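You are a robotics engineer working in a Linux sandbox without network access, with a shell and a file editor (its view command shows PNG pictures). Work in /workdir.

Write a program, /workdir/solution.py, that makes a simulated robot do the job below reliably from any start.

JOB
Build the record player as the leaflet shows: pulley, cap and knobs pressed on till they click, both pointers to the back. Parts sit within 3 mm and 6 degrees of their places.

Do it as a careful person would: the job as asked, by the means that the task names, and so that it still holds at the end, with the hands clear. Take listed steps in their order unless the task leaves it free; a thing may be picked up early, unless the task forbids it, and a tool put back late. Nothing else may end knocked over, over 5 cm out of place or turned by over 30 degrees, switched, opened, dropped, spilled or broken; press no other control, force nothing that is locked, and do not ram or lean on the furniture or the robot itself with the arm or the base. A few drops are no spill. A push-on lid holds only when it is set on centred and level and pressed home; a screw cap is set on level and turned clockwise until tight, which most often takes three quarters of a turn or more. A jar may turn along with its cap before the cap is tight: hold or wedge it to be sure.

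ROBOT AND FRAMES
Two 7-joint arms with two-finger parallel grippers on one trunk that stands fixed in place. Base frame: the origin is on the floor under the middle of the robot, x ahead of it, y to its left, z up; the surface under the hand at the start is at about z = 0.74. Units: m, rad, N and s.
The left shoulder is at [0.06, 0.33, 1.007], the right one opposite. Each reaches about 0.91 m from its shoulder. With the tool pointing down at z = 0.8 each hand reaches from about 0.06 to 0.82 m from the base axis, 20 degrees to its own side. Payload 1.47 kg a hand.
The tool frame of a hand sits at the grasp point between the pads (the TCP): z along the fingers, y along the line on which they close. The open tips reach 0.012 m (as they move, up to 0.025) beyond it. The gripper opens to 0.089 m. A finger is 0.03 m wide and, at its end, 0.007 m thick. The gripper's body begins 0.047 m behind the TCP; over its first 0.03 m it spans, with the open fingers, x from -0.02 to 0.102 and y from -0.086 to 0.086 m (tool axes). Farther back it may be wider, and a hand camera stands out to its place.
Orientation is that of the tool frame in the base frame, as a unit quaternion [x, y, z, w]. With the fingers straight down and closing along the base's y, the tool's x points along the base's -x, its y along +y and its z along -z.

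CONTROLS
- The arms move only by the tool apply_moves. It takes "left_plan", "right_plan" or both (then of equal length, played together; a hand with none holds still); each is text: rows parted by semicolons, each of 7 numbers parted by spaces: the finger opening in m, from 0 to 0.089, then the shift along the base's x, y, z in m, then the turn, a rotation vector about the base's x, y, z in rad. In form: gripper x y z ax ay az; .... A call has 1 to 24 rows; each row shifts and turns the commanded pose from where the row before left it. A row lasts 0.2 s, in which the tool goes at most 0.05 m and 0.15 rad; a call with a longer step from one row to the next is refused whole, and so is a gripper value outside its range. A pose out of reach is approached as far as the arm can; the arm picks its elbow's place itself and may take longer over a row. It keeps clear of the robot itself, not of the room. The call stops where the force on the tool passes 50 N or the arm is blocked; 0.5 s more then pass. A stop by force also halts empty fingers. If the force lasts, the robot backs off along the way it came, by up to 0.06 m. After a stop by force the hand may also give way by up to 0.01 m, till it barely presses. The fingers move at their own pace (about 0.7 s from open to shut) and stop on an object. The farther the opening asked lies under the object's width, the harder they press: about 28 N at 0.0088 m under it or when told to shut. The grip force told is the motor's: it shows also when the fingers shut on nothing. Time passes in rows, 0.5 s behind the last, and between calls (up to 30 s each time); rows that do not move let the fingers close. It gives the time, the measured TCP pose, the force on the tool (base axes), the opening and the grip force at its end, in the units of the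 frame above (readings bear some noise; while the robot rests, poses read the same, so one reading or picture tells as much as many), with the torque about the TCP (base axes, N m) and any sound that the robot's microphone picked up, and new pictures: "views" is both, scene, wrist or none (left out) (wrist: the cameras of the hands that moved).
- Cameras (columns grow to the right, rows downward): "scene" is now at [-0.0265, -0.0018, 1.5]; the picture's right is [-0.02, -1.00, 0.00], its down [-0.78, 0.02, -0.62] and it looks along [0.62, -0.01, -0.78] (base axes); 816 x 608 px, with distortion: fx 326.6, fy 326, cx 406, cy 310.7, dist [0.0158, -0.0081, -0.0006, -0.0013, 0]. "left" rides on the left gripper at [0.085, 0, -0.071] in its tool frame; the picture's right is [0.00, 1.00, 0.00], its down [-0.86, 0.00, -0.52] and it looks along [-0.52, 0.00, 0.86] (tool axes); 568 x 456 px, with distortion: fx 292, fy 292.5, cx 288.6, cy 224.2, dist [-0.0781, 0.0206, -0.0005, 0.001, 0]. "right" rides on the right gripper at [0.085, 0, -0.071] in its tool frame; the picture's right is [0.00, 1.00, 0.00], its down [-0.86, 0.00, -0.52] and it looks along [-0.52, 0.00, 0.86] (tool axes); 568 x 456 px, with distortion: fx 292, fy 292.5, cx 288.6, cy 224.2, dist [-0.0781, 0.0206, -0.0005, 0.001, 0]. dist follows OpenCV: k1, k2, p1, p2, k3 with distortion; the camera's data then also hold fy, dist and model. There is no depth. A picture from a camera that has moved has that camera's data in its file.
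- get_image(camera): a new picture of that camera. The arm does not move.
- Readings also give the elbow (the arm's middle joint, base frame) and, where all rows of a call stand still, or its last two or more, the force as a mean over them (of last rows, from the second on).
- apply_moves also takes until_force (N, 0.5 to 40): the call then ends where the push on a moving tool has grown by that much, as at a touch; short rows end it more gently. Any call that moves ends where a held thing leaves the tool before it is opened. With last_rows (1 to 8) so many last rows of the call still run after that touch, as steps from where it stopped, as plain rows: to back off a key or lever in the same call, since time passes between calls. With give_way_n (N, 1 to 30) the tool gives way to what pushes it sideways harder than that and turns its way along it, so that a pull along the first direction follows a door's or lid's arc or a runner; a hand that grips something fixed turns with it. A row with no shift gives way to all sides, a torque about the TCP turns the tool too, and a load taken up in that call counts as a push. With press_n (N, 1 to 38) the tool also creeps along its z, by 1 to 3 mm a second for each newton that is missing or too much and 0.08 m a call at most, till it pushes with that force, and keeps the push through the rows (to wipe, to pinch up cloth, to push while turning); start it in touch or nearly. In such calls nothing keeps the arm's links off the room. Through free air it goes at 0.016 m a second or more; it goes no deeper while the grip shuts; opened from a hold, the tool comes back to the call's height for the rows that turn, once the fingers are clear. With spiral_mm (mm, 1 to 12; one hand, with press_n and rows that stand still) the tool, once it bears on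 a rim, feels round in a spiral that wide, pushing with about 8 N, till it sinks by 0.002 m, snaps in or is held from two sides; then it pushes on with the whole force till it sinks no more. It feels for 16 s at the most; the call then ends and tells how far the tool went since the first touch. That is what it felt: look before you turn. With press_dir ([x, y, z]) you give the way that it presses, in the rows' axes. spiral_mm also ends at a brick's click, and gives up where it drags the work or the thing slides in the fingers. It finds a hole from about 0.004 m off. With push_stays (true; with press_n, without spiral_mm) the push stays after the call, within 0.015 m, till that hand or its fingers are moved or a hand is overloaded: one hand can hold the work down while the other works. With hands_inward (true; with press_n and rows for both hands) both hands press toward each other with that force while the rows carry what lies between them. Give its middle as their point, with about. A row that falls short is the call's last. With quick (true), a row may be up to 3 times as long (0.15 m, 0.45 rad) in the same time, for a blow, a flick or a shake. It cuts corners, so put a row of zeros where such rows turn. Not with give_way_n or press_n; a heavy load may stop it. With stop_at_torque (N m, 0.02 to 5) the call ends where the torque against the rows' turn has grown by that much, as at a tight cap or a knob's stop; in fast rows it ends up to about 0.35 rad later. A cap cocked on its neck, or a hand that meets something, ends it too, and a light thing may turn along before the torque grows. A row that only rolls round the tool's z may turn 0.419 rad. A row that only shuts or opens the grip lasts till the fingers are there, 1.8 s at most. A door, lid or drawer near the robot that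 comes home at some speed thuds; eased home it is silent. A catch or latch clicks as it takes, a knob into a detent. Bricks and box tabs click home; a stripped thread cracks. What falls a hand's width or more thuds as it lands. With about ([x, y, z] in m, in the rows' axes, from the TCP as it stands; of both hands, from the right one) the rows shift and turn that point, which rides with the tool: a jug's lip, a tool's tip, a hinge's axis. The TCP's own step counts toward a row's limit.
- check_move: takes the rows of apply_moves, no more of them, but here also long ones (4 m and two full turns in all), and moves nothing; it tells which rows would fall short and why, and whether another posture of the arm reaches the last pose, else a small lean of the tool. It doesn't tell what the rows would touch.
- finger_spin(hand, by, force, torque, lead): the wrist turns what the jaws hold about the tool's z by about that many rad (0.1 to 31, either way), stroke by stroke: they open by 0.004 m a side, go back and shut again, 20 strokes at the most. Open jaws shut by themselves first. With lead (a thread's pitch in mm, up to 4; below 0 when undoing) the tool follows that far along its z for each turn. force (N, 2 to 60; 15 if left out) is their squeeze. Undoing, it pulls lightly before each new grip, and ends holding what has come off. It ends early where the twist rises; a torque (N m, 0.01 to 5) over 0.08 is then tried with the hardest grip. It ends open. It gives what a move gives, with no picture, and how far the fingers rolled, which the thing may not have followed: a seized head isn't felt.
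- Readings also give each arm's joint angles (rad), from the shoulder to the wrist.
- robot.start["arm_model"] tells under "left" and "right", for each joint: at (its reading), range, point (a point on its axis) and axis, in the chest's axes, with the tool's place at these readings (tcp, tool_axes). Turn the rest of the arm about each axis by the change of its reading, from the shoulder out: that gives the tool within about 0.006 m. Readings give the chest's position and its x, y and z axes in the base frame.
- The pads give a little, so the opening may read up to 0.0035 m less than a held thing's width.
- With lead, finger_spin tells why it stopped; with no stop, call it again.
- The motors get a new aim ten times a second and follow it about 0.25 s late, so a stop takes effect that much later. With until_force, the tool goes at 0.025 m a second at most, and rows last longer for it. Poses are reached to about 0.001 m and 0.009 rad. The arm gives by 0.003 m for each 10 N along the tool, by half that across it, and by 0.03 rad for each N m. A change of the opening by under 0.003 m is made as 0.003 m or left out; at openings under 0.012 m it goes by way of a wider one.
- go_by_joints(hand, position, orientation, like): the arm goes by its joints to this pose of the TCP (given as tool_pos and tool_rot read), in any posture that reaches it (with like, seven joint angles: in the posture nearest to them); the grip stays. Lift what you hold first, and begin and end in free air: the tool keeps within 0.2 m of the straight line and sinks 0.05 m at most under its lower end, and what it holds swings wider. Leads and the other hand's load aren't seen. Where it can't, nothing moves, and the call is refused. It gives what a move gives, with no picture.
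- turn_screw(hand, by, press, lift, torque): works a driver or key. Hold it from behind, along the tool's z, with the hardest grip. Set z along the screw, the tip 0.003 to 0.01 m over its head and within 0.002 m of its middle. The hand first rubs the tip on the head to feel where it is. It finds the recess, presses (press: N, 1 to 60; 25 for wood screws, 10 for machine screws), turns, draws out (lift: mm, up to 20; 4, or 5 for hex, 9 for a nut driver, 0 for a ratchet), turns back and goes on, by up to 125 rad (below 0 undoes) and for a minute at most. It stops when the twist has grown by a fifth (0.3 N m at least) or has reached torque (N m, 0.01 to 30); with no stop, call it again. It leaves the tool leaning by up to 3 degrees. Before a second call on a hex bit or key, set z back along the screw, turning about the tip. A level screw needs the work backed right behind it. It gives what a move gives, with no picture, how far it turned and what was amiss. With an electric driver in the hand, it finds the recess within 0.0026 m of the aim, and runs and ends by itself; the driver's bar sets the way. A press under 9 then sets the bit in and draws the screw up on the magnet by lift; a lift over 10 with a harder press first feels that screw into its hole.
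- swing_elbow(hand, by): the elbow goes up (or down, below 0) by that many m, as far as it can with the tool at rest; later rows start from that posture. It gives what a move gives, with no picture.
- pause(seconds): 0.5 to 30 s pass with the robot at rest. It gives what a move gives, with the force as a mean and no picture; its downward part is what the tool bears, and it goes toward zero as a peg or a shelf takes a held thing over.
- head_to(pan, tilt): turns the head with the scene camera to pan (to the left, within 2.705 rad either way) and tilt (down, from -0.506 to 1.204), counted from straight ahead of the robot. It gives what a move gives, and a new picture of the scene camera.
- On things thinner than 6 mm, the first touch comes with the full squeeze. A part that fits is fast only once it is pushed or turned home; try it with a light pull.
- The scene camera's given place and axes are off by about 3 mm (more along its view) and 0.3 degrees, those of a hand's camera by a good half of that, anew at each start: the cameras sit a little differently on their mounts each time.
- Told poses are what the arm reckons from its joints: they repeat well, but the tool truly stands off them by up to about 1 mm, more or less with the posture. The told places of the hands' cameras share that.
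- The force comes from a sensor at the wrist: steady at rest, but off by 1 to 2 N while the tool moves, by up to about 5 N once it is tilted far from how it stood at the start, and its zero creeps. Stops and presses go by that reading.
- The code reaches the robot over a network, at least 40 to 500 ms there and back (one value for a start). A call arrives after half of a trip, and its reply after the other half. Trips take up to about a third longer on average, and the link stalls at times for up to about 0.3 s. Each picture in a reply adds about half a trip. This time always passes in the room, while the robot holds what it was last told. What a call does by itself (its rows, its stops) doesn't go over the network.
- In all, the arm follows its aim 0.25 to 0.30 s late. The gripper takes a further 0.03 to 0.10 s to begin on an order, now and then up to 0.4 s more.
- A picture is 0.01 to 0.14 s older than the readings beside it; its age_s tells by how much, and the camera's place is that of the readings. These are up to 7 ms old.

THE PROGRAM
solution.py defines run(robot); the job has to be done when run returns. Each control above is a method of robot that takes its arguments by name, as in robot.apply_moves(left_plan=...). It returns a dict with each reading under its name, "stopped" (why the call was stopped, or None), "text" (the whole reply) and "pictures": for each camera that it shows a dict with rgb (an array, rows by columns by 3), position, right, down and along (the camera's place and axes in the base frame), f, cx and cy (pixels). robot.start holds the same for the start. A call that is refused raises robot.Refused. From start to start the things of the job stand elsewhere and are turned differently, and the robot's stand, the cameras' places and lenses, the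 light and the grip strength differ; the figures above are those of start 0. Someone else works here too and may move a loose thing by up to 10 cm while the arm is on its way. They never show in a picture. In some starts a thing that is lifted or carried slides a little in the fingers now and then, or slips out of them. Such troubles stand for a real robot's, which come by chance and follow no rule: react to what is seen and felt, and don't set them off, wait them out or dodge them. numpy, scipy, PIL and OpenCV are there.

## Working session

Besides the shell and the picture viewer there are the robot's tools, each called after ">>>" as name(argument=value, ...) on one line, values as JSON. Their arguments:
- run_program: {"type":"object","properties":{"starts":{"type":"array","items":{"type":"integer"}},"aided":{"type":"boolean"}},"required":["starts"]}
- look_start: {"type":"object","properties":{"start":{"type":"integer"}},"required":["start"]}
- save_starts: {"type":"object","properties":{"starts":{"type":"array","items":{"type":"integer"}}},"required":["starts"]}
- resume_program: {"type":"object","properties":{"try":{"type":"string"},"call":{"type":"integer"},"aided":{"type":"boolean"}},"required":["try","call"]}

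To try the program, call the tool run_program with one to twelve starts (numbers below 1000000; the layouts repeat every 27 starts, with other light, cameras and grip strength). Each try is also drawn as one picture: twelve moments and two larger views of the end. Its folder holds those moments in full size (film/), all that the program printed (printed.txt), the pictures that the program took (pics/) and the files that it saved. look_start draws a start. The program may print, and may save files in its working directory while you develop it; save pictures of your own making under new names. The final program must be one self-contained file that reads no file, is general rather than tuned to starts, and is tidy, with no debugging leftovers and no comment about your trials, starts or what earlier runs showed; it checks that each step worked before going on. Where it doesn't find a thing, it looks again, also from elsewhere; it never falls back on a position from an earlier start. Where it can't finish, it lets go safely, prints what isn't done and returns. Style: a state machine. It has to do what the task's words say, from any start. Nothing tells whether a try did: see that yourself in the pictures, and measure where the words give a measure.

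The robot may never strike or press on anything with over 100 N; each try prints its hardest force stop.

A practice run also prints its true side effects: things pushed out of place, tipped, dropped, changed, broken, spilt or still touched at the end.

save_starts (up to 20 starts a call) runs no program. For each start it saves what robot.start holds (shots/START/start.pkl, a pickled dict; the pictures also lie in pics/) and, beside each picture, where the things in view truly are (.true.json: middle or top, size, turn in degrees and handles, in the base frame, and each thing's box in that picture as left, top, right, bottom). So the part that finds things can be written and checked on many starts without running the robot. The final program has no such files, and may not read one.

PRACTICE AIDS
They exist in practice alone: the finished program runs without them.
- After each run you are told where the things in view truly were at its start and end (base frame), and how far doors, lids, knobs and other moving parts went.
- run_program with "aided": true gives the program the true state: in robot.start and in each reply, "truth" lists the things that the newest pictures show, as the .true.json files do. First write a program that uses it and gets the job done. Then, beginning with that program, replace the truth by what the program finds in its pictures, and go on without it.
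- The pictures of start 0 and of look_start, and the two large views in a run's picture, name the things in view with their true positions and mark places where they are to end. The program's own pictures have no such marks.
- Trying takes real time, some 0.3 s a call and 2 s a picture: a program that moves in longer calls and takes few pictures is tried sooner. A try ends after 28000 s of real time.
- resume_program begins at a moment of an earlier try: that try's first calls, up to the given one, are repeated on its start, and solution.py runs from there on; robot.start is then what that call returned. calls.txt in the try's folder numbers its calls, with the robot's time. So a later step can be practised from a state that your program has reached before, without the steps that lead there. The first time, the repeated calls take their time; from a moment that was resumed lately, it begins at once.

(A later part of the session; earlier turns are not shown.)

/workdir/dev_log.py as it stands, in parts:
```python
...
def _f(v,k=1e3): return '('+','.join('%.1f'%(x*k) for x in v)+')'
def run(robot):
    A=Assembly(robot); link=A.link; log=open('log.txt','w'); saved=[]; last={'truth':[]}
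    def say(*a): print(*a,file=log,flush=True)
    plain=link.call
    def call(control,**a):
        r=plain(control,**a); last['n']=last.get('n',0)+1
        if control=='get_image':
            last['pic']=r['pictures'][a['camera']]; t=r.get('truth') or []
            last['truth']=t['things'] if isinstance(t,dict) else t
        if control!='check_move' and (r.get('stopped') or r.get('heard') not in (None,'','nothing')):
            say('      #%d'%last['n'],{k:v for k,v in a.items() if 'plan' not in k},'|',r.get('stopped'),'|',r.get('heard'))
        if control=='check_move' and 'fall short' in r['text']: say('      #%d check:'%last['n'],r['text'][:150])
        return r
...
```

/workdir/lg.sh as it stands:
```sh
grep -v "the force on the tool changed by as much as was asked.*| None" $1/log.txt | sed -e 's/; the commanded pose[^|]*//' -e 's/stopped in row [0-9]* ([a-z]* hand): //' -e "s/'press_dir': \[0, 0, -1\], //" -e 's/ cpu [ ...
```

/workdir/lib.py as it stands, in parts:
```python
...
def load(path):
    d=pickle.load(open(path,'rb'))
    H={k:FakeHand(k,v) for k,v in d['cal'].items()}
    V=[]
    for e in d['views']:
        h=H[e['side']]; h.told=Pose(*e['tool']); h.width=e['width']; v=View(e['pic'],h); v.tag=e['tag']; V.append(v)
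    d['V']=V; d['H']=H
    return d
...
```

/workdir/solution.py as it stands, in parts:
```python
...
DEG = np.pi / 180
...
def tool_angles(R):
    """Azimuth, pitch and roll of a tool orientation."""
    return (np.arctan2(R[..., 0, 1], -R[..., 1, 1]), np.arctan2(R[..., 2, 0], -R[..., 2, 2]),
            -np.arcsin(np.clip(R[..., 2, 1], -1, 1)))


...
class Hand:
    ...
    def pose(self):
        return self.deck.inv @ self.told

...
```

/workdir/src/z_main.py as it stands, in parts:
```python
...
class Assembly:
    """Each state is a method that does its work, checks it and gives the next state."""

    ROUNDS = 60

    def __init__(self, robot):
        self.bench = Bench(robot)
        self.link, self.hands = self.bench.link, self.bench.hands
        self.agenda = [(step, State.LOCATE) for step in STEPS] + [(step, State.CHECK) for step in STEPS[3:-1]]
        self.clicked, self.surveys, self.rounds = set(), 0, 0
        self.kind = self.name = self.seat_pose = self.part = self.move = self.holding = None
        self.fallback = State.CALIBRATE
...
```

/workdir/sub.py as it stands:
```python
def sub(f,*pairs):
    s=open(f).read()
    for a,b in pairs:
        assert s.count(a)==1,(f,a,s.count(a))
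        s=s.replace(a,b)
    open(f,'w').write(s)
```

```bash
cd /workdir; cat src/d_view.py src/g_find.py
```

```text
# ------------------------------------------------------------------- sight

CHANCE = 0.3


def sample(image, pixels):
    """The image's values at pixels of any batch shape."""
    count = pixels.size // 2
    table = np.resize(pixels.astype(np.float32), (count // 256 + 1, 256, 2))
    values = cv2.remap(image, table, None, cv2.INTER_LINEAR, borderMode=cv2.BORDER_REPLICATE)
    return values.reshape((-1,) + image.shape[2:])[:count].reshape(pixels.shape[:-1] + image.shape[2:])


def edge_strength(contrast):
    """From 0 for no edge to 1 for a clear one."""
    return contrast ** 2 / (contrast ** 2 + 1)


class View:
    """A picture with the place of its camera."""

    def __init__(self, picture, hand=None):
        self.rgb, self.lens = picture["rgb"], np.array(picture["dist"])
        self.focal, self.centre = np.array([picture["f"], picture["fy"]]), np.array([picture["cx"], picture["cy"]])
        self.camera = Pose(np.array([picture["right"], picture["down"], picture["along"]]).T, picture["position"])
        if hand:
            self.hand, self.told, self.width = hand, hand.told, hand.width
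            self.place()

    def place(self):
        """Put tool and camera where the hand's calibration has them."""
        self.tool = self.hand.deck.inv @ self.told
        self.camera = self.tool @ CAMERA.moved(*self.hand.mount.reshape(2, 3))

    def project(self, points, camera=None):
        camera = self.camera if camera is None else camera
        local = (points - camera.p) @ camera.R
        flat = local[..., :2] / np.maximum(local[..., 2:], MM)
        x, y = flat[..., 0], flat[..., 1]
        k1, k2, p1, p2, k3 = self.lens
        r2 = np.minimum(x * x + y * y, 3)
        scale = 1 + r2 * (k1 + r2 * (k2 + r2 * k3))
        bent = np.stack([x * scale + 2 * p1 * x * y + p2 * (r2 + 2 * x * x),
                         y * scale + 2 * p2 * x * y + p1 * (r2 + 2 * y * y)], -1)
        return np.clip(bent * self.focal + self.centre, -1e4, 1e4)

    def project_edges(self, points, tangents):
        """Pixels of edge points and the edges' normals in the picture."""
        pixels = self.project(points)
        along = unit(self.project(points + 0.1 * MM * tangents) - pixels)
        return pixels, along[..., ::-1] * (1, -1)

    @cached_property
    def clear(self):
        """Where the picture is not covered by the hand itself."""
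        mask = np.ones(self.rgb.shape[:2], np.uint8)
        width = round(self.width, 3)
        pads, body = gripper(width, width)
        camera = self.tool.inv @ self.camera
        for solid in pads.skins(1.0) + body.skins(1.0)[:5]:
            cv2.fillConvexPoly(mask, cv2.convexHull(self.project(solid, camera).round().astype(np.int32)), 0)
        return cv2.erode(mask, np.ones((5, 5), np.uint8), borderValue=0)

    def shows(self, points, pixels=None):
        """Which points are in the picture and hidden by neither hand nor plinth."""
        pixels = self.project(points) if pixels is None else pixels
        shown = (sample(self.clear, pixels) > 0) & (points[:, 2] > TABLE - MM)
        if shown.any():
            shown[shown] = ~BASES.hides(points[shown] + MM * Z, self.camera.p)
        return shown

    @cached_property
    def label(self):
        """Masks of the board's label and of its border, which must not be taken for edges of a part."""
        face, border = np.zeros((2,) + self.rgb.shape[:2], np.uint8)
        pixels = self.project(LABEL.points[self.shows(LABEL.points)]).round().astype(np.int32)
        if len(pixels):
            cv2.fillConvexPoly(face, cv2.convexHull(pixels), 1)
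            cv2.polylines(border, [cv2.convexHull(pixels)], True, 1, 2)
        return face, border

    @cached_property
    def gradient(self):
        """Gradients of brightness and colour along columns and along rows; 1 is a fair edge for this camera."""
        stroke = 2 * int(1.3 * MM * self.focal[0] / length(self.camera.p - LABEL.points[0])) + 3
        unlettered = cv2.morphologyEx(self.rgb, cv2.MORPH_CLOSE, np.ones((stroke, stroke), np.uint8))
        image = np.where(self.label[0][..., None], unlettered, self.rgb).astype(np.float32)
        level = 32 * (cv2.GaussianBlur(image.mean(2), (0, 0), 2.5)[..., None] + 50)
        image = cv2.GaussianBlur(image @ np.float32([[0.58, 0.9, 1], [0.58, 0.9, -1], [0.58, -1.8, 0]]), (0, 0), 0.5)
        gx, gy = cv2.Scharr(image, -1, 1, 0) / level, cv2.Scharr(image, -1, 0, 1) / level
        fair = 0.02 + 3 * np.median(np.abs(gx[..., 0]))
        return gx / fair, gy / fair

    @cached_property
    def edge_maps(self):
        """For eight directions of the normal, how clear an edge lies at or beside each pixel, up to 255."""
        gx, gy = self.gradient
        xx, xy, yy = (gx * gx).sum(2), (gx * gy).sum(2), (gy * gy).sum(2)
        maps = []
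        for c, s in yawed(np.arange(8) * np.pi / 8)[:, :2, 0].astype(np.float32):
            across = np.abs(c * c * xx + 2 * c * s * xy + s * s * yy)
            strength = edge_strength(np.maximum(np.sqrt(across) - 1.5 * np.sqrt(np.abs(xx + yy - across)), 0))
            maps.append(cv2.blur(cv2.dilate(strength * self.clear, np.ones((2, 2))), (2, 2), anchor=(0, 0)))
        return (np.where(self.label[1], CHANCE, np.array(maps)) * 255).astype(np.uint8)

    def roundness(self, size):
        """How strongly edges of different directions gather within size of each pixel."""
        gx, gy = self.gradient
        tensor = np.dstack([(gx * gx).sum(2), (gx * gy).sum(2), (gy * gy).sum(2)])
        tensor *= (self.clear / (tensor[..., 0] + tensor[..., 2] + 2.5))[..., None]
        spread = size * self.focal[0] / max(self.camera.p[2] - BOARD, 0.1)
        xx, xy, yy = np.moveaxis(cv2.GaussianBlur(tensor, (0, 0), spread), 2, 0)
        weaker = xx + yy - np.hypot(xx - yy, 2 * xy)
        return (weaker - np.median(weaker)) * np.float32(spread)

    def colours(self, points):
        return sample(self.rgb, self.project(points[self.shows(points)])).astype(float)

    def yellowness(self, points):
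        """At those points that are in view and not too bright or dark to tell."""
        colours = self.colours(points)
        _, green, blue = colours[(colours.max(1) < 250) & (colours.max(1) > 40)].T + 5
        return np.log(green / blue)

    def vote(self, points, tangents, shifts):
        """For each set of edge points and each shift of it, the summed edges under it; and its points in view."""
        pixels, normals = self.project_edges(points, tangents)
        middle = points.reshape(-1, 3).mean(0)
        jumps = (self.project(middle + shifts) - self.project(middle)).round().astype(np.int32)
        _, rows, columns = self.edge_maps.shape
        shown = sample(self.clear, pixels) > 0
        pixels = pixels.round().astype(np.int32)
        layers = (heading(normals) * 8 / np.pi).round().astype(np.int32) % 8
        index = (layers * rows + pixels[..., 1]) * columns + pixels[..., 0]
        found = self.edge_maps.take(index[..., None] + (jumps[:, 1] * columns + jumps[:, 0]), mode="clip")
        return (found * shown[..., None]).sum(-2, dtype=np.int32) / 255, shown.sum(-1)

    def match(self, pixels, normals, blur):
        """For each pixel, how far along its normal the best edge lies, and how good it is."""
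        steps = np.arange(-2.5 * blur - 1, 2.5 * blur + 1.01, 0.5)
        gx, gy = (sample(g, pixels[:, None] + steps[:, None] * normals[:, None]) for g in self.gradient)
        nx, ny = normals.T[:, :, None, None]
        across, along = length(gx * nx + gy * ny), length(gx * ny - gy * nx)
        peaks = (across[:, 1:-1] >= across[:, :-2]) & (across[:, 1:-1] > across[:, 2:])
        worth = peaks * (edge_strength(np.maximum(across - 1.5 * along, 0)) * np.exp(-steps ** 2 / 2 / blur ** 2))[:, 1:-1]
        rows, best = np.arange(len(pixels)), worth.argmax(1)
        before, peak, after = (across[rows, best + k] for k in range(3))
        fraction = np.clip((before - after) / (before - 2 * peak + after - 1e-9) / 2, -0.5, 0.5)
        return steps[best + 1] + fraction / 2, worth[rows, best]

    def equations(self, shape, pose, blur):
        """Normal equations for the shift and turn that bring a shape onto the picture's edges.

        The last two values are the summed worth of its matches and the number of points tried.
        The worth falls where edges of some direction are missing, as they are along a table's edge.
        """
        points, tangents = shape.outline(pose.inv(self.camera.p))
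        points = pose(points)
        pixels, normals = self.project_edges(points, tangents @ pose.R.T)
        shown = self.shows(points, pixels)
        if shown.sum() < 8:
            return np.zeros((6, 6)), np.zeros(6), 0.0, 0
        points, pixels, normals = points[shown], pixels[shown], normals[shown]
        offsets, worth = self.match(pixels, normals, blur)
        worth = np.where(sample(self.label[1], pixels + offsets[:, None] * normals), CHANCE * worth, worth)
        by_shift = ((self.project(points + 1e-6 * np.eye(3)[:, None]) - pixels) * normals).sum(2).T / 1e-6
        jacobian = np.hstack([by_shift, np.cross(points - pose.p, by_shift)])
        weighted = jacobian.T * worth
        facing = (normals @ yawed(np.arange(8) * np.pi / 8)[:, :2, 0].T) ** 4
        weakest = ((worth @ facing + worth.mean()) / (facing.sum(0) + 1)).min()
        return weighted @ jacobian, weighted @ offsets, (worth.sum() + weakest * len(points)) / 2, len(points)


def solve(terms, basis, doubt, current, slack):
    """One least-squares step for unknowns that move a shape in several views.

    terms are the views' equations, basis tells for each view what the unknowns do to the shape,
    doubt is how far they may stray and current how far they have. Each view also has a small
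    shift of its own, since the arm's readings err a little with its posture; slack is updated.
    """
    size = len(doubt)
    doubt = np.r_[doubt, np.full(slack.size, 0.3 * MM)]
    H, g = np.diag(doubt ** -2.0), -np.r_[current, slack.ravel()] * doubt ** -2.0
    for k, (term, B) in enumerate(zip(terms, basis)):
        J = np.hstack([B, np.zeros((6, slack.size))])
        J[:3, size + 3 * k:size + 3 * k + 3] = np.eye(3)
        H, g = H + J.T @ term[0] @ J, g + J.T @ term[1]
    step = np.linalg.solve(H, g)
    slack += step[size:].reshape(-1, 3)
    return step[:size]


def fit(shape, start, views, blurs=(3, 2, 1.5, 1, 1), doubt=(5 * MM, 20 * DEG), basis=np.eye(6)):
    """Move a shape from start onto the views' edges.

    Gives its pose, the share of its edges that is matched and the number of points in view.
    """
    pose, strayed, slack = start, np.zeros(6), np.zeros((len(views), 3))
    doubt = np.repeat(doubt, 6 // len(doubt))
    for blur in blurs:
        terms = [view.equations(shape, pose.moved(shift), blur) for view, shift in zip(views, slack)]
        step = solve(terms, [basis] * len(views), doubt, strayed, slack)
        pose, strayed = pose.moved(*(basis @ step).reshape(2, 3)), strayed + step
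    worth, count = sum(term[2] for term in terms), sum(term[3] for term in terms)
    return pose, worth / max(count, 1), count


def square(reach, step):
    """Level shifts on a grid."""
    line = np.arange(-round(reach / step), round(reach / step) + 1) * step
    return np.c_[*combinations(line, line, [0.0])]


def align(hand, view):
    """Correct a rough guess of where the deck lies by a search in one picture."""
    points, tangents = FITTINGS.outline(view.camera.p)
    for reach, step, turn in ((24 * MM, 1.5 * MM, 1.5 * DEG), (4 * MM, 0.5 * MM, 0.5 * DEG)):
        turns, shifts = Pose(yawed(np.arange(-2, 3) * turn)), square(reach, step)
        votes, _ = view.vote(turns(points), turns(tangents), shifts)
        best_turn, best_shift = np.unravel_index(votes.argmax(), votes.shape)
        hand.deck = hand.deck @ turns[best_turn].moved(shifts[best_shift])
        view.place()


def calibrate(hand, views, blurs):
    """Find where the deck lies for this hand and how its camera is mounted; gives the match."""
    doubt = np.r_[8 * MM, 8 * MM, 1.5 * MM, 3 * DEG, np.repeat([2.5 * MM, 0.25 * DEG], 3)]
    start, slack = hand.deck, np.zeros((len(views), 3))
    for blur in blurs:
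        terms, basis = [], []
        for view, shift in zip(views, slack):
            terms.append(view.equations(FITTINGS, Pose(p=shift), blur))
            axes = view.tool.R
            by_mount = np.block([[axes, np.cross(view.camera.p, axes.T).T], [0 * axes, axes]])
            basis.append(np.hstack([np.eye(6)[:, [0, 1, 2, 5]], -by_mount]))
        moved = hand.deck.minus(start)
        step = solve(terms, basis, doubt, np.r_[moved[:2], hand.deck.p[2] - DECK_HEIGHT, moved[5], hand.mount], slack)
        hand.deck, hand.mount = hand.deck @ Pose(yawed(step[3]), step[:3]), hand.mount + step[4:]
        for view in views:
            view.place()
    return sum(term[2] for term in terms) / max(sum(term[3] for term in terms), 1)


def find_deck(view):
    """The red deck's pose in the base frame from a picture of the scene camera, or None."""
    cell = 4 * MM
    x, y = np.meshgrid(np.arange(0.1, 1.1, cell), np.arange(-0.7, 0.7, cell), indexing="ij")
    red, green, blue = np.moveaxis(sample(view.rgb, view.project(np.dstack([x, y, 0 * x + DECK_HEIGHT]))) + 5.0, 2, 0)
    redness = np.log(red * blue ** 0.5 / green ** 1.5)
    redness = np.clip(redness - np.median(redness), 0, 0.8)
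    around = np.dstack([*np.mgrid[-52:53, -52:53], np.zeros((105, 105))]) * cell
    best, deck = 0.15, None
    for yaw in np.arange(-45, 45, 3) * DEG:
        outside = (np.abs(around @ yawed(yaw)) - (0.107, 0.137, 1)).max(2)
        inner, outer = (outside < 0) & (outside > -0.04), (outside >= 0) & (outside < 0.02)
        contrast = cv2.filter2D(redness, -1, inner / inner.sum() - outer / outer.sum())
        if contrast.max() > best:
            best, at = contrast.max(), contrast.argmax()
            deck = Pose(yawed(yaw), (x.flat[at], y.flat[at], DECK_HEIGHT))
    return deck


# ----------------------------------------------------------- finding parts

class Part:
    """A part and where it is; merit tells how well the pictures bear that out."""

    def __init__(self, kind, pose, merit=0.0, share=0.0):
        self.kind, self.pose, self.merit, self.share = kind, pose, merit, share
        self.middle = pose(kind.middle)

    @property
    def inside(self):
        return self.pose(self.kind.middle + 0.75 * (self.kind.core.skin(2.5 * MM) - self.kind.middle))

    def runs_into(self, shape, pose):
        depths = -shape.distance((pose.inv @ self.pose)(np.vstack([self.kind.middle, self.kind.skin])))
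        return depths.max() > 2 * MM or depths[0] > -0.7 * min(self.kind.radius, self.kind.middle[2])

    def overlaps(self, other):
        return length(self.middle - other.middle) < 0.26 and (
            self.runs_into(other.kind.shape, other.pose) or other.runs_into(self.kind.shape, self.pose))

    def on_pin(self, seat, above):
        """Whether the part is on the pin of a seat, and at most so far above that seat."""
        off = self.pose.p - seat.p
        return length(off[:2]) < 2 * MM and -2.2 * MM < off[2] < above and self.pose.tilt < 6 * DEG

    def aim(self, views):
        """Turn a knob about its axis until its x runs along the dark line on its top, if the views show that."""
        turns = np.arange(360) * DEG
        lines = yawed(turns)[:, None, :, 0] * np.arange(3, 9.1, 0.5)[:, None] * MM + self.kind.height * Z
        darkness = np.zeros(len(turns))
        for view in views if self.kind is KNOB else ():
            facing = unit(view.camera.p - self.middle) @ self.pose.axis
            points = fit(KNOB.shape, self.pose, [view], (1, 1), (0.5 * MM, 0.1 * DEG))[0](lines)
            if facing > 0.3 and view.shows(points.reshape(-1, 3)).mean() > 0.9:
                shade = -np.log(sample(view.rgb.mean(2), view.project(points)) + 10).mean(1)
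                darkness += facing * (shade - np.median(shade))
        if darkness.max() > 0.1:
            weights = np.maximum(darkness - darkness.max() / 2, 0) * (np.cos(turns - turns[darkness.argmax()]) > 0.9)
            self.pose = self.pose @ Pose(yawed(np.angle(weights @ np.exp(1j * turns))))


@lru_cache(maxsize=None)
def stances(kind):
    """The ways in which a part may lie on level ground, with its middle over the origin."""
    if kind is ARM:
        yaw, roll = combinations(np.arange(0, 360, 10) * DEG, np.array([0, 45, -45, 90, -90, 180]) * DEG)
        turns = yawed(yaw) @ rot(np.outer(roll, X))
    else:
        yaw, tilt = combinations(np.arange(0, 360, 15) * DEG, kind.tilts)
        turns = np.vstack([[np.eye(3)], (yawed(yaw) @ rot(np.outer(tilt, Y)))[(tilt < np.pi) | (yaw == 0)]])
    poses = Pose(turns, -turns @ kind.middle)
    return poses.raised(-poses(kind.core.skin(2 * MM))[..., 2].min(1))


def spots(views, area, size, ground):
    """Places in an area, given by its lowest and highest x and y, where the views show something compact."""
    x, y = np.meshgrid(*(np.arange(low, high, 3 * MM) for low, high in area), indexing="ij")
    points = np.c_[x.ravel(), y.ravel(), 0 * x.ravel()]
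    points[:, 2] = ground.height(points) + 1.5 * size
    total, weights = np.zeros(len(points)), np.full(len(points), 0.2)
    for view in views:
        pixels = view.project(points)
        weight = view.shows(points, pixels) * (0.32 / length(points - view.camera.p)) ** 4
        total, weights = total + weight * sample(view.roundness(size), pixels), weights + weight
    strength = (total / weights).reshape(x.shape)
    return points[((strength == cv2.dilate(strength, np.ones((7, 7)))) & (strength > 0.4)).ravel()]


def best_views(views, point, count=3):
    """The nearest views that show a point and the space round it."""
    around = np.maximum(point, (-1, -1, BOARD + 5 * MM)) + square(8 * MM, 8 * MM)
    showing = [view for view in views if view.shows(around).mean() > 0.6]
    return sorted(showing, key=lambda view: length(view.camera.p - point))[:count]


def guesses(shape, poses, views, reach, count):
    """Those of the poses, shifted by up to reach, that have the most edges under them, with their shares."""
    step = max(0.005 * length(views[0].camera.p - poses.p[0]), reach / 16)
    shifts, votes, shown = square(reach, step), 0, 0
    for view in views:
        directions = (4 * unit(poses.inv(view.camera.p))).round()
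        sketches = np.array([shape.sketch(tuple(direction)) for direction in directions])
        more_votes, more_shown = view.vote(poses(sketches[:, 0]), Pose(poses.R)(sketches[:, 1]), shifts)
        votes, shown = votes + more_votes, shown + more_shown
    shares = votes.max(1) / np.maximum(shown, 48 * len(views))
    poses, best = poses.moved(shifts[votes.argmax(1)]), []
    for _ in range(count):
        k = shares.argmax()
        best.append((shares[k], poses[k]))
        shares[(((poses.R - poses.R[k]) ** 2).sum((1, 2)) < 0.2) & (length(poses.p - poses.p[k]) < 8 * MM)] = 0
    return best


def misfit(part, ground):
    """How far a part floats above the ground or is sunk into it, wherever within 2 mm it may be."""
    points = part.pose(part.kind.skin) + square(2 * MM, 2 * MM)[:, None]
    gaps = ground.gap(points)
    return max(gaps.min(), -gaps.max(), 0)


def appraise(kind, pose, views, blurs, doubt):
    """Fit a part to the views. Its merit is the length of its edges, in mm, that is matched beyond chance."""
    pose, share, count = fit(kind.shape, pose, views, blurs, doubt)
    chance = CHANCE / 2 if kind is PULLEY else CHANCE
    return Part(kind, pose, (share - chance) * count * kind.shape.step / max(len(views), 1.5), share)


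def contrast(part, views):
    """How much a part's face differs in brightness from the ground round it, in the view where it differs most."""
    ring = part.middle + yawed(np.arange(24) * 15 * DEG)[:, :, 0] * (part.kind.radius + 9 * MM)
    ring[:, 2], best = GROUND.height(ring), 0.0
    for view in views:
        face, ground = (np.log(view.colours(points).mean(1) + 10) for points in (part.inside, ring))
        if len(face) and len(ground):
            best = max(best, np.abs(face - np.median(ground)).mean())
    return best


def refine(kind, pose, views):
    """The best fit from a guess."""
    if kind is ARM:
        pose = fit(kind.core, pose, views, (2, 1.5, 1), (2 * MM, 10 * DEG))[0]
        turns = Pose(rot(np.c_[*combinations([0], np.arange(-9, 10, 1.5) * DEG, np.arange(-8, 9) * DEG)]))
        pose = guesses(kind.shape, pose @ turns, views, MM, 1)[0][1]
    return appraise(kind, pose, views, (2, 1.5, 1, 1), np.r_[3 * MM, 3 * MM, MM, np.full(3, 10 * DEG)])


def settle(kind, pose, views, ground):
    """The best fit from a guess: at rest on level ground if the views allow that, else leaning."""
    free = refine(kind, pose, views)
    free.merit *= np.clip(1.4 - misfit(free, ground) / (4 * MM), 0, 1)
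    if kind is ARM:
        return free
    levels = ground.levels(free.middle + square(kind.radius + 4 * MM, 2 * MM))
    free.merit *= 0.9 if len(levels) > 1 else 0.6
    tilt = np.round(free.pose.tilt / (90 * DEG)) * 90 * DEG
    if abs(tilt - free.pose.tilt) > 20 * DEG:
        return free
    turn = yawed(heading(free.pose.axis)) @ rot(tilt * Y)
    lifts = levels + (kind.radius if np.isclose(tilt, 90 * DEG) else kind.middle[2]) - free.middle[2]
    pose = Pose(turn, free.middle - turn @ kind.middle).raised(min(lifts, key=abs))
    resting = appraise(kind, pose, views, (2, 1.5, 1, 1), (3 * MM, 3 * MM, 1e-6, 1e-6, 1e-6, 10 * DEG))
    resting.merit *= misfit(resting, ground) < 3 * MM
    return max(free, resting, key=lambda part: part.merit)


def brassy(part, views):
    """Whether a part looks like brass, against the grey of the board."""
    tints = np.concatenate([view.yellowness(part.inside) - view.hand.tint for view in views])
    return len(tints) > 10 and np.median(tints) > 0.36


def candidates(kinds, views, area, ground, tries):
    """Every likely fit of these kinds of part in an area, from so many tries at each spot."""
    found = []
    for size in (6 * MM, 12 * MM):
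        for spot in spots(views, area, size, ground):
            near = best_views(views, spot)
            levels = ground.levels(spot + square(0.02, 0.01))
            for kind in kinds:
                if not near or (kind.radius > 15 * MM) != (size > 10 * MM):
                    continue
                poses = Pose.join([stances(kind).moved((spot[0], spot[1], level)) for level in levels])
                for share, pose in guesses(kind.core, poses, near, min(kind.radius + 8 * MM, 20 * MM), tries):
                    if share > CHANCE + 0.08 and brassy(Part(kind, pose), near) == (kind is PULLEY):
                        found.append(settle(kind, pose, near, ground))
                        found[-1].merit *= min(contrast(found[-1], near) / 0.25, 1) ** 2
    return found


def possible(part, placed):
    """Whether a part is on one of its pins, or else over the table and clear of what is built."""
    if any(part.on_pin(seat, kind.depth + 3 * MM) for kind, _, seat in STEPS if kind is part.kind):
        return not any(other.kind is part.kind and part.overlaps(other) for other in placed)
    return part.middle[0] > TABLE_EDGE and not (any(part.overlaps(other) for other in placed) or any(
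        part.runs_into(shape, Pose()) for shape in (FITTINGS, BOARD_STAND)))


def choose(fits, placed=()):
    """The best of the possible fits that keep clear of each other."""
    chosen = []
    for part in sorted(fits, key=lambda part: -part.merit):
        if part.merit > 0.2 * part.kind.sure and not any(map(part.overlaps, chosen)) and possible(part, placed):
            chosen.append(part)
    return chosen
```

```bash
cd /workdir; cat kin.py; cat t17.py; cat lib.py | head -80
```

```text
import numpy as np
from scipy.spatial.transform import Rotation as Rot
def hat(a): return np.array([[0,-a[2],a[1]],[a[2],0,-a[0]],[-a[1],a[0],0]])
class Arm:
    def __init__(s,start,h):
        m=start['arm_model'][h]; c=np.array(start['chest position']); A=np.array(start['chest axes']).T
        s.at=np.array(m['at']); s.lo,s.hi=np.array(m['range']).T
        s.pt=np.array(m['point'])@A.T+c; s.ax=np.array(m['axis'])@A.T; s.ax/=np.linalg.norm(s.ax,axis=1)[:,None]
        s.tcp=A@np.array(m['tcp'])+c; s.R=Rot.from_matrix(A@np.array(m['tool_axes']).T).as_matrix()
        s.K=np.array([hat(a) for a in s.ax]); s.K2=s.K@s.K
    def fk(s,q):
        q=np.atleast_2d(q); n=len(q); R=np.tile(np.eye(3),(n,1,1)); t=np.zeros((n,3)); P=np.zeros((n,7,3)); Z=np.zeros((n,7,3))
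        for i in range(7):
            P[:,i]=R@s.pt[i]+t; Z[:,i]=R@s.ax[i]
            d=(q[:,i]-s.at[i])[:,None,None]
            R=R@(np.eye(3)+np.sin(d)*s.K[i]+(1-np.cos(d))*s.K2[i])
            t=P[:,i]-R@s.pt[i]
        return R@s.tcp+t,R@s.R,P,Z
    def ik(s,p,R,q0,it=60,margin=0.05):
        q=np.array(np.atleast_2d(q0),float)
        for k in range(it):
            pp,RR,P,Z=s.fk(q)
            e=np.hstack([p-pp,0.25*Rot.from_matrix(R@RR.transpose(0,2,1)).as_rotvec()])
            J=np.concatenate([np.cross(Z,pp[:,None]-P),0.25*Z],2).transpose(0,2,1)
            dq=(J.transpose(0,2,1)@np.linalg.solve(J@J.transpose(0,2,1)+1e-4*np.eye(6),e[...,None]))[...,0]
            dq*=np.minimum(1,0.3/np.maximum(1e-9,np.abs(dq).max(1)))[:,None]
            q=np.clip(q+dq,s.lo+margin,s.hi-margin)
        return q,np.linalg.norm(e,axis=1),P
from lib import *
cv2.setNumThreads(1)
class FL: reading={k+'_'+n:v for k in('left','right') for n,v in(('tool_rot',[0,1,0,0]),('tool_pos',[0.3,0,1.1]))}
def parts_of(s):
    f='cache_parts_%d.pkl'%s; f='v/'+f
    if not os.path.exists(f):
        d=load(DATA[s]); set_tints(d); out=[]
        for kind,c,t in truths(d,s):
            W=[v for v in d['V'] if v.tag=='close '+t['name'] and length(v.project(c)-v.centre)<70 and length(v.camera.p-c)<0.37][:2]
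            r=0.09 if kind is ARM else 0.03; A=((c[0]-r,c[0]+r),(c[1]-r,c[1]+r))
            F=(candidates([kind],W,A,GROUND,8) if W else [])+candidates([kind],[v for v in d['V'] if v.tag=='survey'],A,GROUND,6)
            F=[p for p in F if length(p.pose(kind.centre)-c)<0.012]
            if F: p=max(F,key=lambda p:p.merit); out.append((KINDS.index(kind),p.pose.R.copy(),p.pose.p.copy(),p.merit))
        pickle.dump((out,d['cal']),open(f,'wb'))
    out,cal=pickle.load(open(f,'rb'))
    return choose([Part(KINDS[k],Pose(R,p),max(m,60)) for k,R,p,m in out],[]),cal
if __name__=='__main__':
  for s in (list(map(int,sys.argv[2:])) or list(DATA)[int(sys.argv[1])::2]):
    P,cal=parts_of(s); H=[Hand(FL,k) for k in('left','right')]
    for h in H: h.deck=Pose(*cal[h.side][:2])
    fixed=GROUND.plus([(FITTINGS,Pose()),(BOARD_STAND,Pose())]); placed=[]; line=[]; t0=time.time()
    for kind,name,seat in STEPS:
        c=[p for p in P if p.kind is kind]
        if not c: line.append(name[:3]+':absent'); continue
        part=c[0]; P.remove(part); txt=name[:3]+'%d'%(part.pose.tilt/DEG)
        for k in range(4):
            around=fixed.plus([(p.kind.shape,p.pose) for p in P+placed])
            m=Planner(H,part,seat,GROUND,around).best()
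            if m is None: txt+=' NONE'; break
            e=m.put@m.grasp; a=tool_angles(m.take.R); b=tool_angles(m.put.R)
            txt+=' %s%s%d/%d%s(%.0f)'%(m.hand.side[0].upper(),'' if m.seats else '>t%d:'%round(e.tilt/DEG),round(a[1]/DEG),round(b[1]/DEG),'r%d/%d'%(a[2]/DEG,b[2]/DEG) if max(abs(a[2]),abs(b[2]))>8*DEG else '',m.cost)
            if m.seats: break
            lean=0 if e.tilt<45*DEG else 90*DEG
            R=rot((lean-e.tilt)*unit(np.cross(Z,e.axis)+1e-9*X))@e.R; q=Pose(R,e.p); part=Part(kind,q.raised(-GROUND.gap(q(kind.skin))))
        placed.append(Part(kind,seat)); line.append(txt)
    print(s,'%.0fs'%(time.time()-t0),' | '.join(line),flush=True)
import glob,pickle,sys,time,json,os
for f in sorted(glob.glob('/workdir/src/*.py')): exec(compile(open(f).read(),f,'exec'))
from PIL import Image,ImageDraw
np.set_printoptions(precision=4,suppress=True,linewidth=170)
def grid(ims,out='v/a.png',cols=3):
    w=max(i.width for i in ims);h=max(i.height for i in ims);rows=(len(ims)+cols-1)//cols
    W=Image.new('RGB',(w*min(cols,len(ims)),h*rows))
    for k,im in enumerate(ims): W.paste(im,((k%cols)*w,(k//cols)*h))
    W.save(out)
def overlay(v,items=(),center=None,half=40,zoom=6,text=None,marks=()):
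    if center is None: box=(0,0,v.rgb.shape[1],v.rgb.shape[0])
    else:
        c=np.round(v.project(np.array(center))).astype(int); box=(c[0]-half,c[1]-half,c[0]+half,c[1]+half)
    im=Image.fromarray((255*(v.rgb/255.)**0.75).astype(np.uint8)).crop(box); im=im.resize((int(im.width*zoom),int(im.height*zoom)),Image.BICUBIC); d=ImageDraw.Draw(im)
    for sh,po in items:
        P=po(sh.outline(po.inv(v.camera.p))[0]); P=P[v.shows(P)]
        for u in v.project(P):
            x,y=(u-box[:2]+0.5)*zoom; d.rectangle([x-(zoom>2),y-(zoom>2),x,y],fill=(0,255,255))
    for p in marks:
        x,y=(v.project(np.array(p))-box[:2]+0.5)*zoom; d.ellipse([x-2,y-2,x+2,y+2],fill=(255,0,255))
    im=im.rotate(180)
    if text: ImageDraw.Draw(im).text((3,3),text,fill=(255,255,0))
    return im
def shot_truth(s):
    T={}
    for f in glob.glob('/workdir/shots/%d/pics/*.true.json'%s):
        d=json.load(open(f)); d=d['things'] if isinstance(d,dict) else d
        for t in d: T[(t['name'],tuple(t['centre']))]=t
    return list(T.values())
class FakeHand:
    def __init__(s,side,cal):
        s.side=side; s.deck=Pose(cal[0],cal[1]); s.mount=cal[2].copy(); s.sign=1 if side=='left' else -1
def load(path):
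    d=pickle.load(open(path,'rb'))
    H={k:FakeHand(k,v) for k,v in d['cal'].items()}
    V=[]
    for e in d['views']:
        h=H[e['side']]; h.told=Pose(*e['tool']); h.width=e['width']; v=View(e['pic'],h); v.tag=e['tag']; V.append(v)
    d['V']=V; d['H']=H
    return d
DATA={int(f.split('start')[1].split('/')[0]):f for f in sorted(glob.glob('/workdir/runs/01[678]_start*/data.pkl'))}
def plinth_truth(s):
    T=shot_truth(s%27)+pickle.load(open(DATA[s],'rb'))['truth']
    for t in T:
        if 'plinth' in t['name']: return np.array([t['centre'][0],t['centre'][1],0.811])
        if 'board' in t['name']: return np.array([t['centre'][0]+0.03,t['centre'][1],0.811])
    return {11:np.array([0.727,0.125,0.811])}[s%27]
KN={'idler wheel':WHEEL,'platter':PLATTER,'pickup arm':ARM,'counterweight':WEIGHT,'motor pulley':PULLEY,'idler cap':CAP,'pointer knob':KNOB}
def truths(d,s):
    o=plinth_truth(s); return [(KN[t['name']],np.array(t['centre'])-o,t) for t in d['truth'] if t['name'] in KN]
def set_tints(d):
    P=square(0.5,0.02); P[:,2]=GROUND.height(P); P=P[(P[:,2]<-0.01)&(P[:,0]>-0.23)]
    for h in d['H'].values(): h.tint=np.median(np.concatenate([v.yellowness(P) for v in d['V'] if v.hand is h and v.tag=='survey']))
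```

```bash
cd /workdir; ls runs | tail -12; bash lg.sh runs/020_start11 220 | head -40; python3 - <<'E'
import pickle,numpy as np
np.set_printoptions(precision=3,suppress=True)
s=pickle.load(open('shots/0/start.pkl','rb'))
for h in ('left','right'):
    m=s['arm_model'][h]
    for k in m: print(h,k,np.array(m[k]).tolist())
E
```

```text
018_start129
018_start130
018_start131
018_start132
018_start133
018_start134
019_start11
019_start131
020_start11
020_start129
020_start131
020_start132
#0 t0 CALIBRATE None -> SURVEY 
#31 t67 SURVEY pulley -> LOCATE pla:819(53.8,309.4) idl:185(-47.9,-450.0) pic:172(18.7,-286.7) cou:79(-142.2,-227.2) kno:75(-126.0,329.4) kno:58(-213.8,300.2) cap:44(-190.6,70.0) pul:23(-220.8,-175.0) cpu 36
#62 t105 LOCATE pulley -> PLAN at (-219.2,-170.3,-64.5) tilt 90.0 yaw 74.2 merit 46 share 0.48 true-off (-0.2,-0.2,-0.5) tilt 90 yaw -106.0
#68 t142 PLAN pulley -> PICK left stage w13 take (-106.2,5.0,-0.0) put (53.8,71.0,0.0) at (-90.2,57.0,2.6) lean 24 cost 21.6 grasp (-10.7,-0.0,-4.5)
#70 t142 PICK pulley -> CARRY width 13.2 hover share 0.58 shift (-0.3,-0.7,-0.0)
#76 t156 CARRY pulley -> STAGE width 13.2 true-off (0.3,0.7,-0.2) tilt 24 yaw -128.0
#80 t166 STAGE pulley -> LOCATE end (0.2,0.1,-0.1)
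      #84 check: left hand would fall short: row 9, 10, 11, 12 (row 9: joint 3 at its end (1 is at the shoulder); short by 0.001 m and 0.07 rad; another posture of the
      #85 check: left hand would fall short: row 12, 13, 14, 15 (row 12: joint 3, 5 at its end (1 is at the shoulder); short by 0.002 m and 0.087 rad; another posture 
      #86 check: left hand would fall short: row 3, 4, 5, 6, 7, 8, 9, 10, 11, 12 (row 3: the arm is stretched; short by 0.001 m and 0.087 rad; another posture of the a
      #87 check: left hand would fall short: row 9, 10 (row 9: joint 3, 5 at its end (1 is at the shoulder); short by 0.002 m and 0.07 rad; another posture of the arm 
      #88 check: left hand would fall short: row 9, 10, 11, 12, 13 (row 9: joint 3 at its end (1 is at the shoulder); short by 0.002 m and 0.105 rad; another posture o
      #89 check: left hand would fall short: row 5, 6, 7, 8, 10, 11, 13 (row 5: joint 3 at its end (1 is at the shoulder); short by 0.002 m and 0.105 rad; another post
      #90 check: left hand would fall short: row 14, 15 (row 14: joint 3, 5 at its end (1 is at the shoulder); short by 0.002 m and 0.087 rad; another posture of the a
      #91 check: left hand would fall short: row 3, 4, 5, 6, 7, 8, 9, 10, 11 (row 3: the arm is stretched; short by 0.003 m and 0.105 rad; another posture of the arm r
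      #92 check: left hand would fall short: row 9, 10, 11, 12 (row 9: joint 3 at its end (1 is at the shoulder); short by 0.001 m and 0.07 rad; another posture of the
      #93 check: left hand would fall short: row 12, 13, 14, 15 (row 12: joint 3, 5 at its end (1 is at the shoulder); short by 0.002 m and 0.087 rad; another posture 
      #94 check: left hand would fall short: row 3, 4, 5, 6, 7, 8, 9, 10, 11, 12 (row 3: the arm is stretched; short by 0.001 m and 0.087 rad; another posture of the a
      #95 check: left hand would fall short: row 9, 10 (row 9: joint 3, 5 at its end (1 is at the shoulder); short by 0.002 m and 0.07 rad; another posture of the arm 
      #96 check: left hand would fall short: row 9, 10, 11, 12, 13 (row 9: joint 3 at its end (1 is at the shoulder); short by 0.002 m and 0.105 rad; another posture o
      #97 check: left hand would fall short: row 5, 6, 7, 8, 9, 11, 13 (row 5: joint 3 at its end (1 is at the shoulder); short by 0.002 m and 0.105 rad; another postu
      #98 check: left hand would fall short: row 14, 15 (row 14: joint 3, 5 at its end (1 is at the shoulder); short by 0.002 m and 0.087 rad; another posture of the a
      #99 check: left hand would fall short: row 3, 4, 5, 6, 7, 8, 9, 10, 11 (row 3: the arm is stretched; short by 0.003 m and 0.105 rad; another posture of the arm r
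      #108 check: left hand would fall short: row 12, 13, 14 (row 12: joint 1, 6 at its end (1 is at the shoulder); short by 0.04 m and 0.0 rad; another posture of the 
      #109 check: left hand would fall short: row 12, 13, 14 (row 12: joint 1, 6 at its end (1 is at the shoulder); short by 0.038 m and 0.017 rad; another posture of t
      #110 check: left hand would fall short: row 14 (row 14: joint 1, 6 at its end (1 is at the shoulder); short by 0.039 m and 0.017 rad; another posture of the arm r
      #111 check: left hand would fall short: row 12, 13, 14 (row 12: joint 1, 6 at its end (1 is at the shoulder); short by 0.03 m and 0.035 rad; another posture of th
      #112 check: left hand would fall short: row 12, 13, 14 (row 12: joint 1, 6 at its end (1 is at the shoulder); short by 0.026 m and 0.052 rad; another posture of t
      #113 check: left hand would fall short: row 9, 10, 11, 12, 13, 14 (row 9: joint 6, 7 at its end (1 is at the shoulder); short by 0.016 m and 0.035 rad; another po
      #114 check: left hand would fall short: row 13, 14 (row 13: joint 1, 6 at its end (1 is at the shoulder); short by 0.026 m and 0.035 rad; another posture of the a
      #115 check: left hand would fall short: row 10, 11, 12, 13 (row 10: joint 6, 7 at its end (1 is at the shoulder); short by 0.037 m and 0.087 rad; another posture 
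      #116 check: left hand would fall short: row 12, 13, 14 (row 12: joint 1, 6 at its end (1 is at the shoulder); short by 0.04 m and 0.0 rad; another posture of the 
      #117 check: left hand would fall short: row 12, 13, 14 (row 12: joint 1, 6 at its end (1 is at the shoulder); short by 0.038 m and 0.017 rad; another posture of t
      #118 check: left hand would fall short: row 14 (row 14: joint 1, 6 at its end (1 is at the shoulder); short by 0.039 m and 0.017 rad; another posture of the arm r
      #119 check: left hand would fall short: row 12, 13, 14 (row 12: joint 1, 6 at its end (1 is at the shoulder); short by 0.03 m and 0.035 rad; another posture of th
      #120 check: left hand would fall short: row 12, 13, 14 (row 12: joint 1, 6 at its end (1 is at the shoulder); short by 0.026 m and 0.052 rad; another posture of t
      #121 check: left hand would fall short: row 9, 10, 11, 12, 13, 14 (row 9: joint 6, 7 at its end (1 is at the shoulder); short by 0.016 m and 0.035 rad; another po
      #122 check: left hand would fall short: row 13, 14 (row 13: joint 1, 6 at its end (1 is at the shoulder); short by 0.026 m and 0.035 rad; another posture of the a
      #123 check: left hand would fall short: row 10, 11, 12, 13 (row 10: joint 6, 7 at its end (1 is at the shoulder); short by 0.037 m and 0.087 rad; another posture 
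      #124 check: left hand would fall short: row 12, 13, 14 (row 12: joint 1, 6 at its end (1 is at the shoulder); short by 0.04 m and 0.0 rad; another posture of the 
left at [0.40073, -0.01047, 0.08954, 1.90817, 0.00105, 1.24372, -2.65081]
left range [[-3.05433, 3.05433], [-2.02458, 2.05949], [-3.05433, 3.05433], [-0.05236, 3.15905], [-3.05433, 3.05433], [-1.65806, 3.10669], [-3.05433, 3.05433]]
left point [[0.06, 0.33, 0.0], [0.06, 0.33, 0.0], [0.0572, 0.3312, 0.293], [0.1035, 0.3065, 0.2935], [0.4116, 0.142, 0.2569], [0.4116, 0.142, 0.2569], [0.4787, 0.1063, 0.16]]
left axis [[0.0, 0.0, -1.0], [0.3901, 0.9208, 0.0], [0.0096, -0.0041, -0.9999], [0.4709, 0.8822, 0.0009], [-0.8356, 0.4457, 0.3211], [0.4706, 0.8823, 0.0], [-0.0001, 0.0001, 1.0]]
left slides [False, False, False, False, False, False, False]
left tcp [0.4787, 0.1063, 0.0102]
left tool_axes [[-1.0, -0.0008, -0.0001], [-0.0008, 1.0, -0.0001], [0.0001, -0.0001, -1.0]]
right at [1.35071, -0.65397, -0.74421, 2.06333, -0.42464, 1.58982, -2.43089]
right range [[-3.05433, 3.05433], [-2.02458, 2.05949], [-3.05433, 3.05433], [-0.05236, 3.15905], [-3.05433, 3.05433], [-1.65806, 3.10669], [-3.05433, 3.05433]]
right point [[0.06, -0.33, 0.0], [0.06, -0.33, 0.0], [0.0211, -0.5039, 0.2326], [0.0625, -0.4818, 0.2561], [0.3418, -0.2834, 0.3331], [0.3418, -0.2834, 0.3331], [0.3994, -0.2338, 0.2361]]
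right axis [[0.0, 0.0, 1.0], [-0.9759, 0.2184, 0.0], [-0.1328, -0.5936, 0.7937], [-0.6005, 0.6853, 0.412], [0.7576, 0.6524, 0.0189], [-0.6525, 0.7578, 0.0001], [-0.0001, 0.0, -1.0]]
right slides [False, False, False, False, False, False, False]
right tcp [0.3994, -0.2338, 0.0863]
right tool_axes [[-1.0, -0.0003, 0.0001], [-0.0003, 1.0, 0.0], [-0.0001, 0.0, -1.0]]
```

```bash
cd /workdir; cat sub.py; python3 - <<'E'
from sub import sub
sub('dev_log.py',("    plain=link.call\n","    plain=link.call; jl=open('joints.txt','w')\n"),
("        if control=='get_image':\n","        if control in('apply_moves','go_by_joints'):\n            sd=a.get('hand') or ('left' if 'left_plan' in a else 'right'); h=A.hands[sd=='right']\n            print('#%d'%last['n'],last.get('state'),sd,_f(h.pose.p),_f(tool_angles(h.pose.R),1/DEG),'q',np.round(r[sd+'_joint angles'],2).tolist(),'elbow',r[sd+'_elbow'],file=jl,flush=True)\n        if control=='get_image':\n"))
sub('src/z_main.py',("ROUNDS = 60","ROUNDS = 20"))
E
cat src/*.py dev_log.py > solution.py; head -c 600 runs/020_start11/calls.txt; sed -n 78,84p runs/020_start11/calls.txt | cut -c1-200
```

```text
def sub(f,*pairs):
    s=open(f).read()
    for a,b in pairs:
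        assert s.count(a)==1,(f,a,s.count(a))
        s=s.replace(a,b)
    open(f,'w').write(s)
1 5.5 s apply_moves
2 11.2 s apply_moves
3 12.5 s head_to
4 13.2 s check_move
5 17.1 s apply_moves
6 17.4 s get_image
7 17.9 s check_move
8 21.9 s apply_moves
9 22.1 s get_image
10 22.6 s check_move
11 28.2 s apply_moves
12 29.6 s apply_moves
13 30.0 s get_image
14 30.4 s check_move
15 34.4 s apply_moves
16 34.7 s get_image
17 40.1 s apply_moves
18 40.5 s check_move
19 45.2 s apply_moves
20 45.4 s get_image
21 46.0 s check_move
22 51.6 s apply_moves
23 52.7 s apply_moves
24 52.9 s get_image
25 53.3 s check_move
26 59.1 s apply_moves
27 61.7 s apply_moves
28 61.9 s get_image
29 62.4 s check_mov78 163.4 s apply_moves
79 166.2 s apply_moves
80 166.4 s get_image
81 168.3 s apply_moves
82 169.4 s apply_moves
83 170.9 s apply_moves
84 171.5 s check_move
```

>>> run_program(starts=[11], aided=true)

```text
start 11: the program ran to its end; ended at 234 s after 143 calls; force stops 0; side effects: none; picture: runs/021_start11/film.png
truly, at the start (base frame, m): idler wheel middle [0.679, -0.325, 0.744], turned 5.0 degrees; platter middle [0.781, 0.434, 0.77], turned 143.0 degrees; pickup arm middle [0.751, -0.221, 0.757], turned 0.0 degrees; counterweight middle [0.585, -0.103, 0.758], turned -173.0 degrees; motor pulley middle [0.505, -0.054, 0.746], turned -106.0 degrees; idler cap middle [0.536, 0.195, 0.756], turned -143.0 degrees; pointer knob middle [0.513, 0.425, 0.749], turned -48.0 degrees; pointer knob middle [0.601, 0.454, 0.76], turned 140.0 degrees
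truly, at the end (base frame, m): idler wheel middle [0.679, -0.325, 0.744], turned 5.0 degrees; platter middle [0.781, 0.434, 0.77], turned 143.0 degrees; pickup arm middle [0.751, -0.221, 0.757], turned 0.0 degrees; counterweight middle [0.585, -0.103, 0.758], turned -173.0 degrees; motor pulley middle [0.637, 0.183, 0.82], turned -126.0 degrees; idler cap middle [0.536, 0.195, 0.756], turned -143.0 degrees; pointer knob middle [0.513, 0.425, 0.749], turned -48.0 degrees; pointer knob middle [0.601, 0.454, 0.76], turned 140.0 degrees
pulley: tried often enough
Not done: pulley, idler wheel, cap, platter, pickup arm, counterweight, speed knob, volume knob
```

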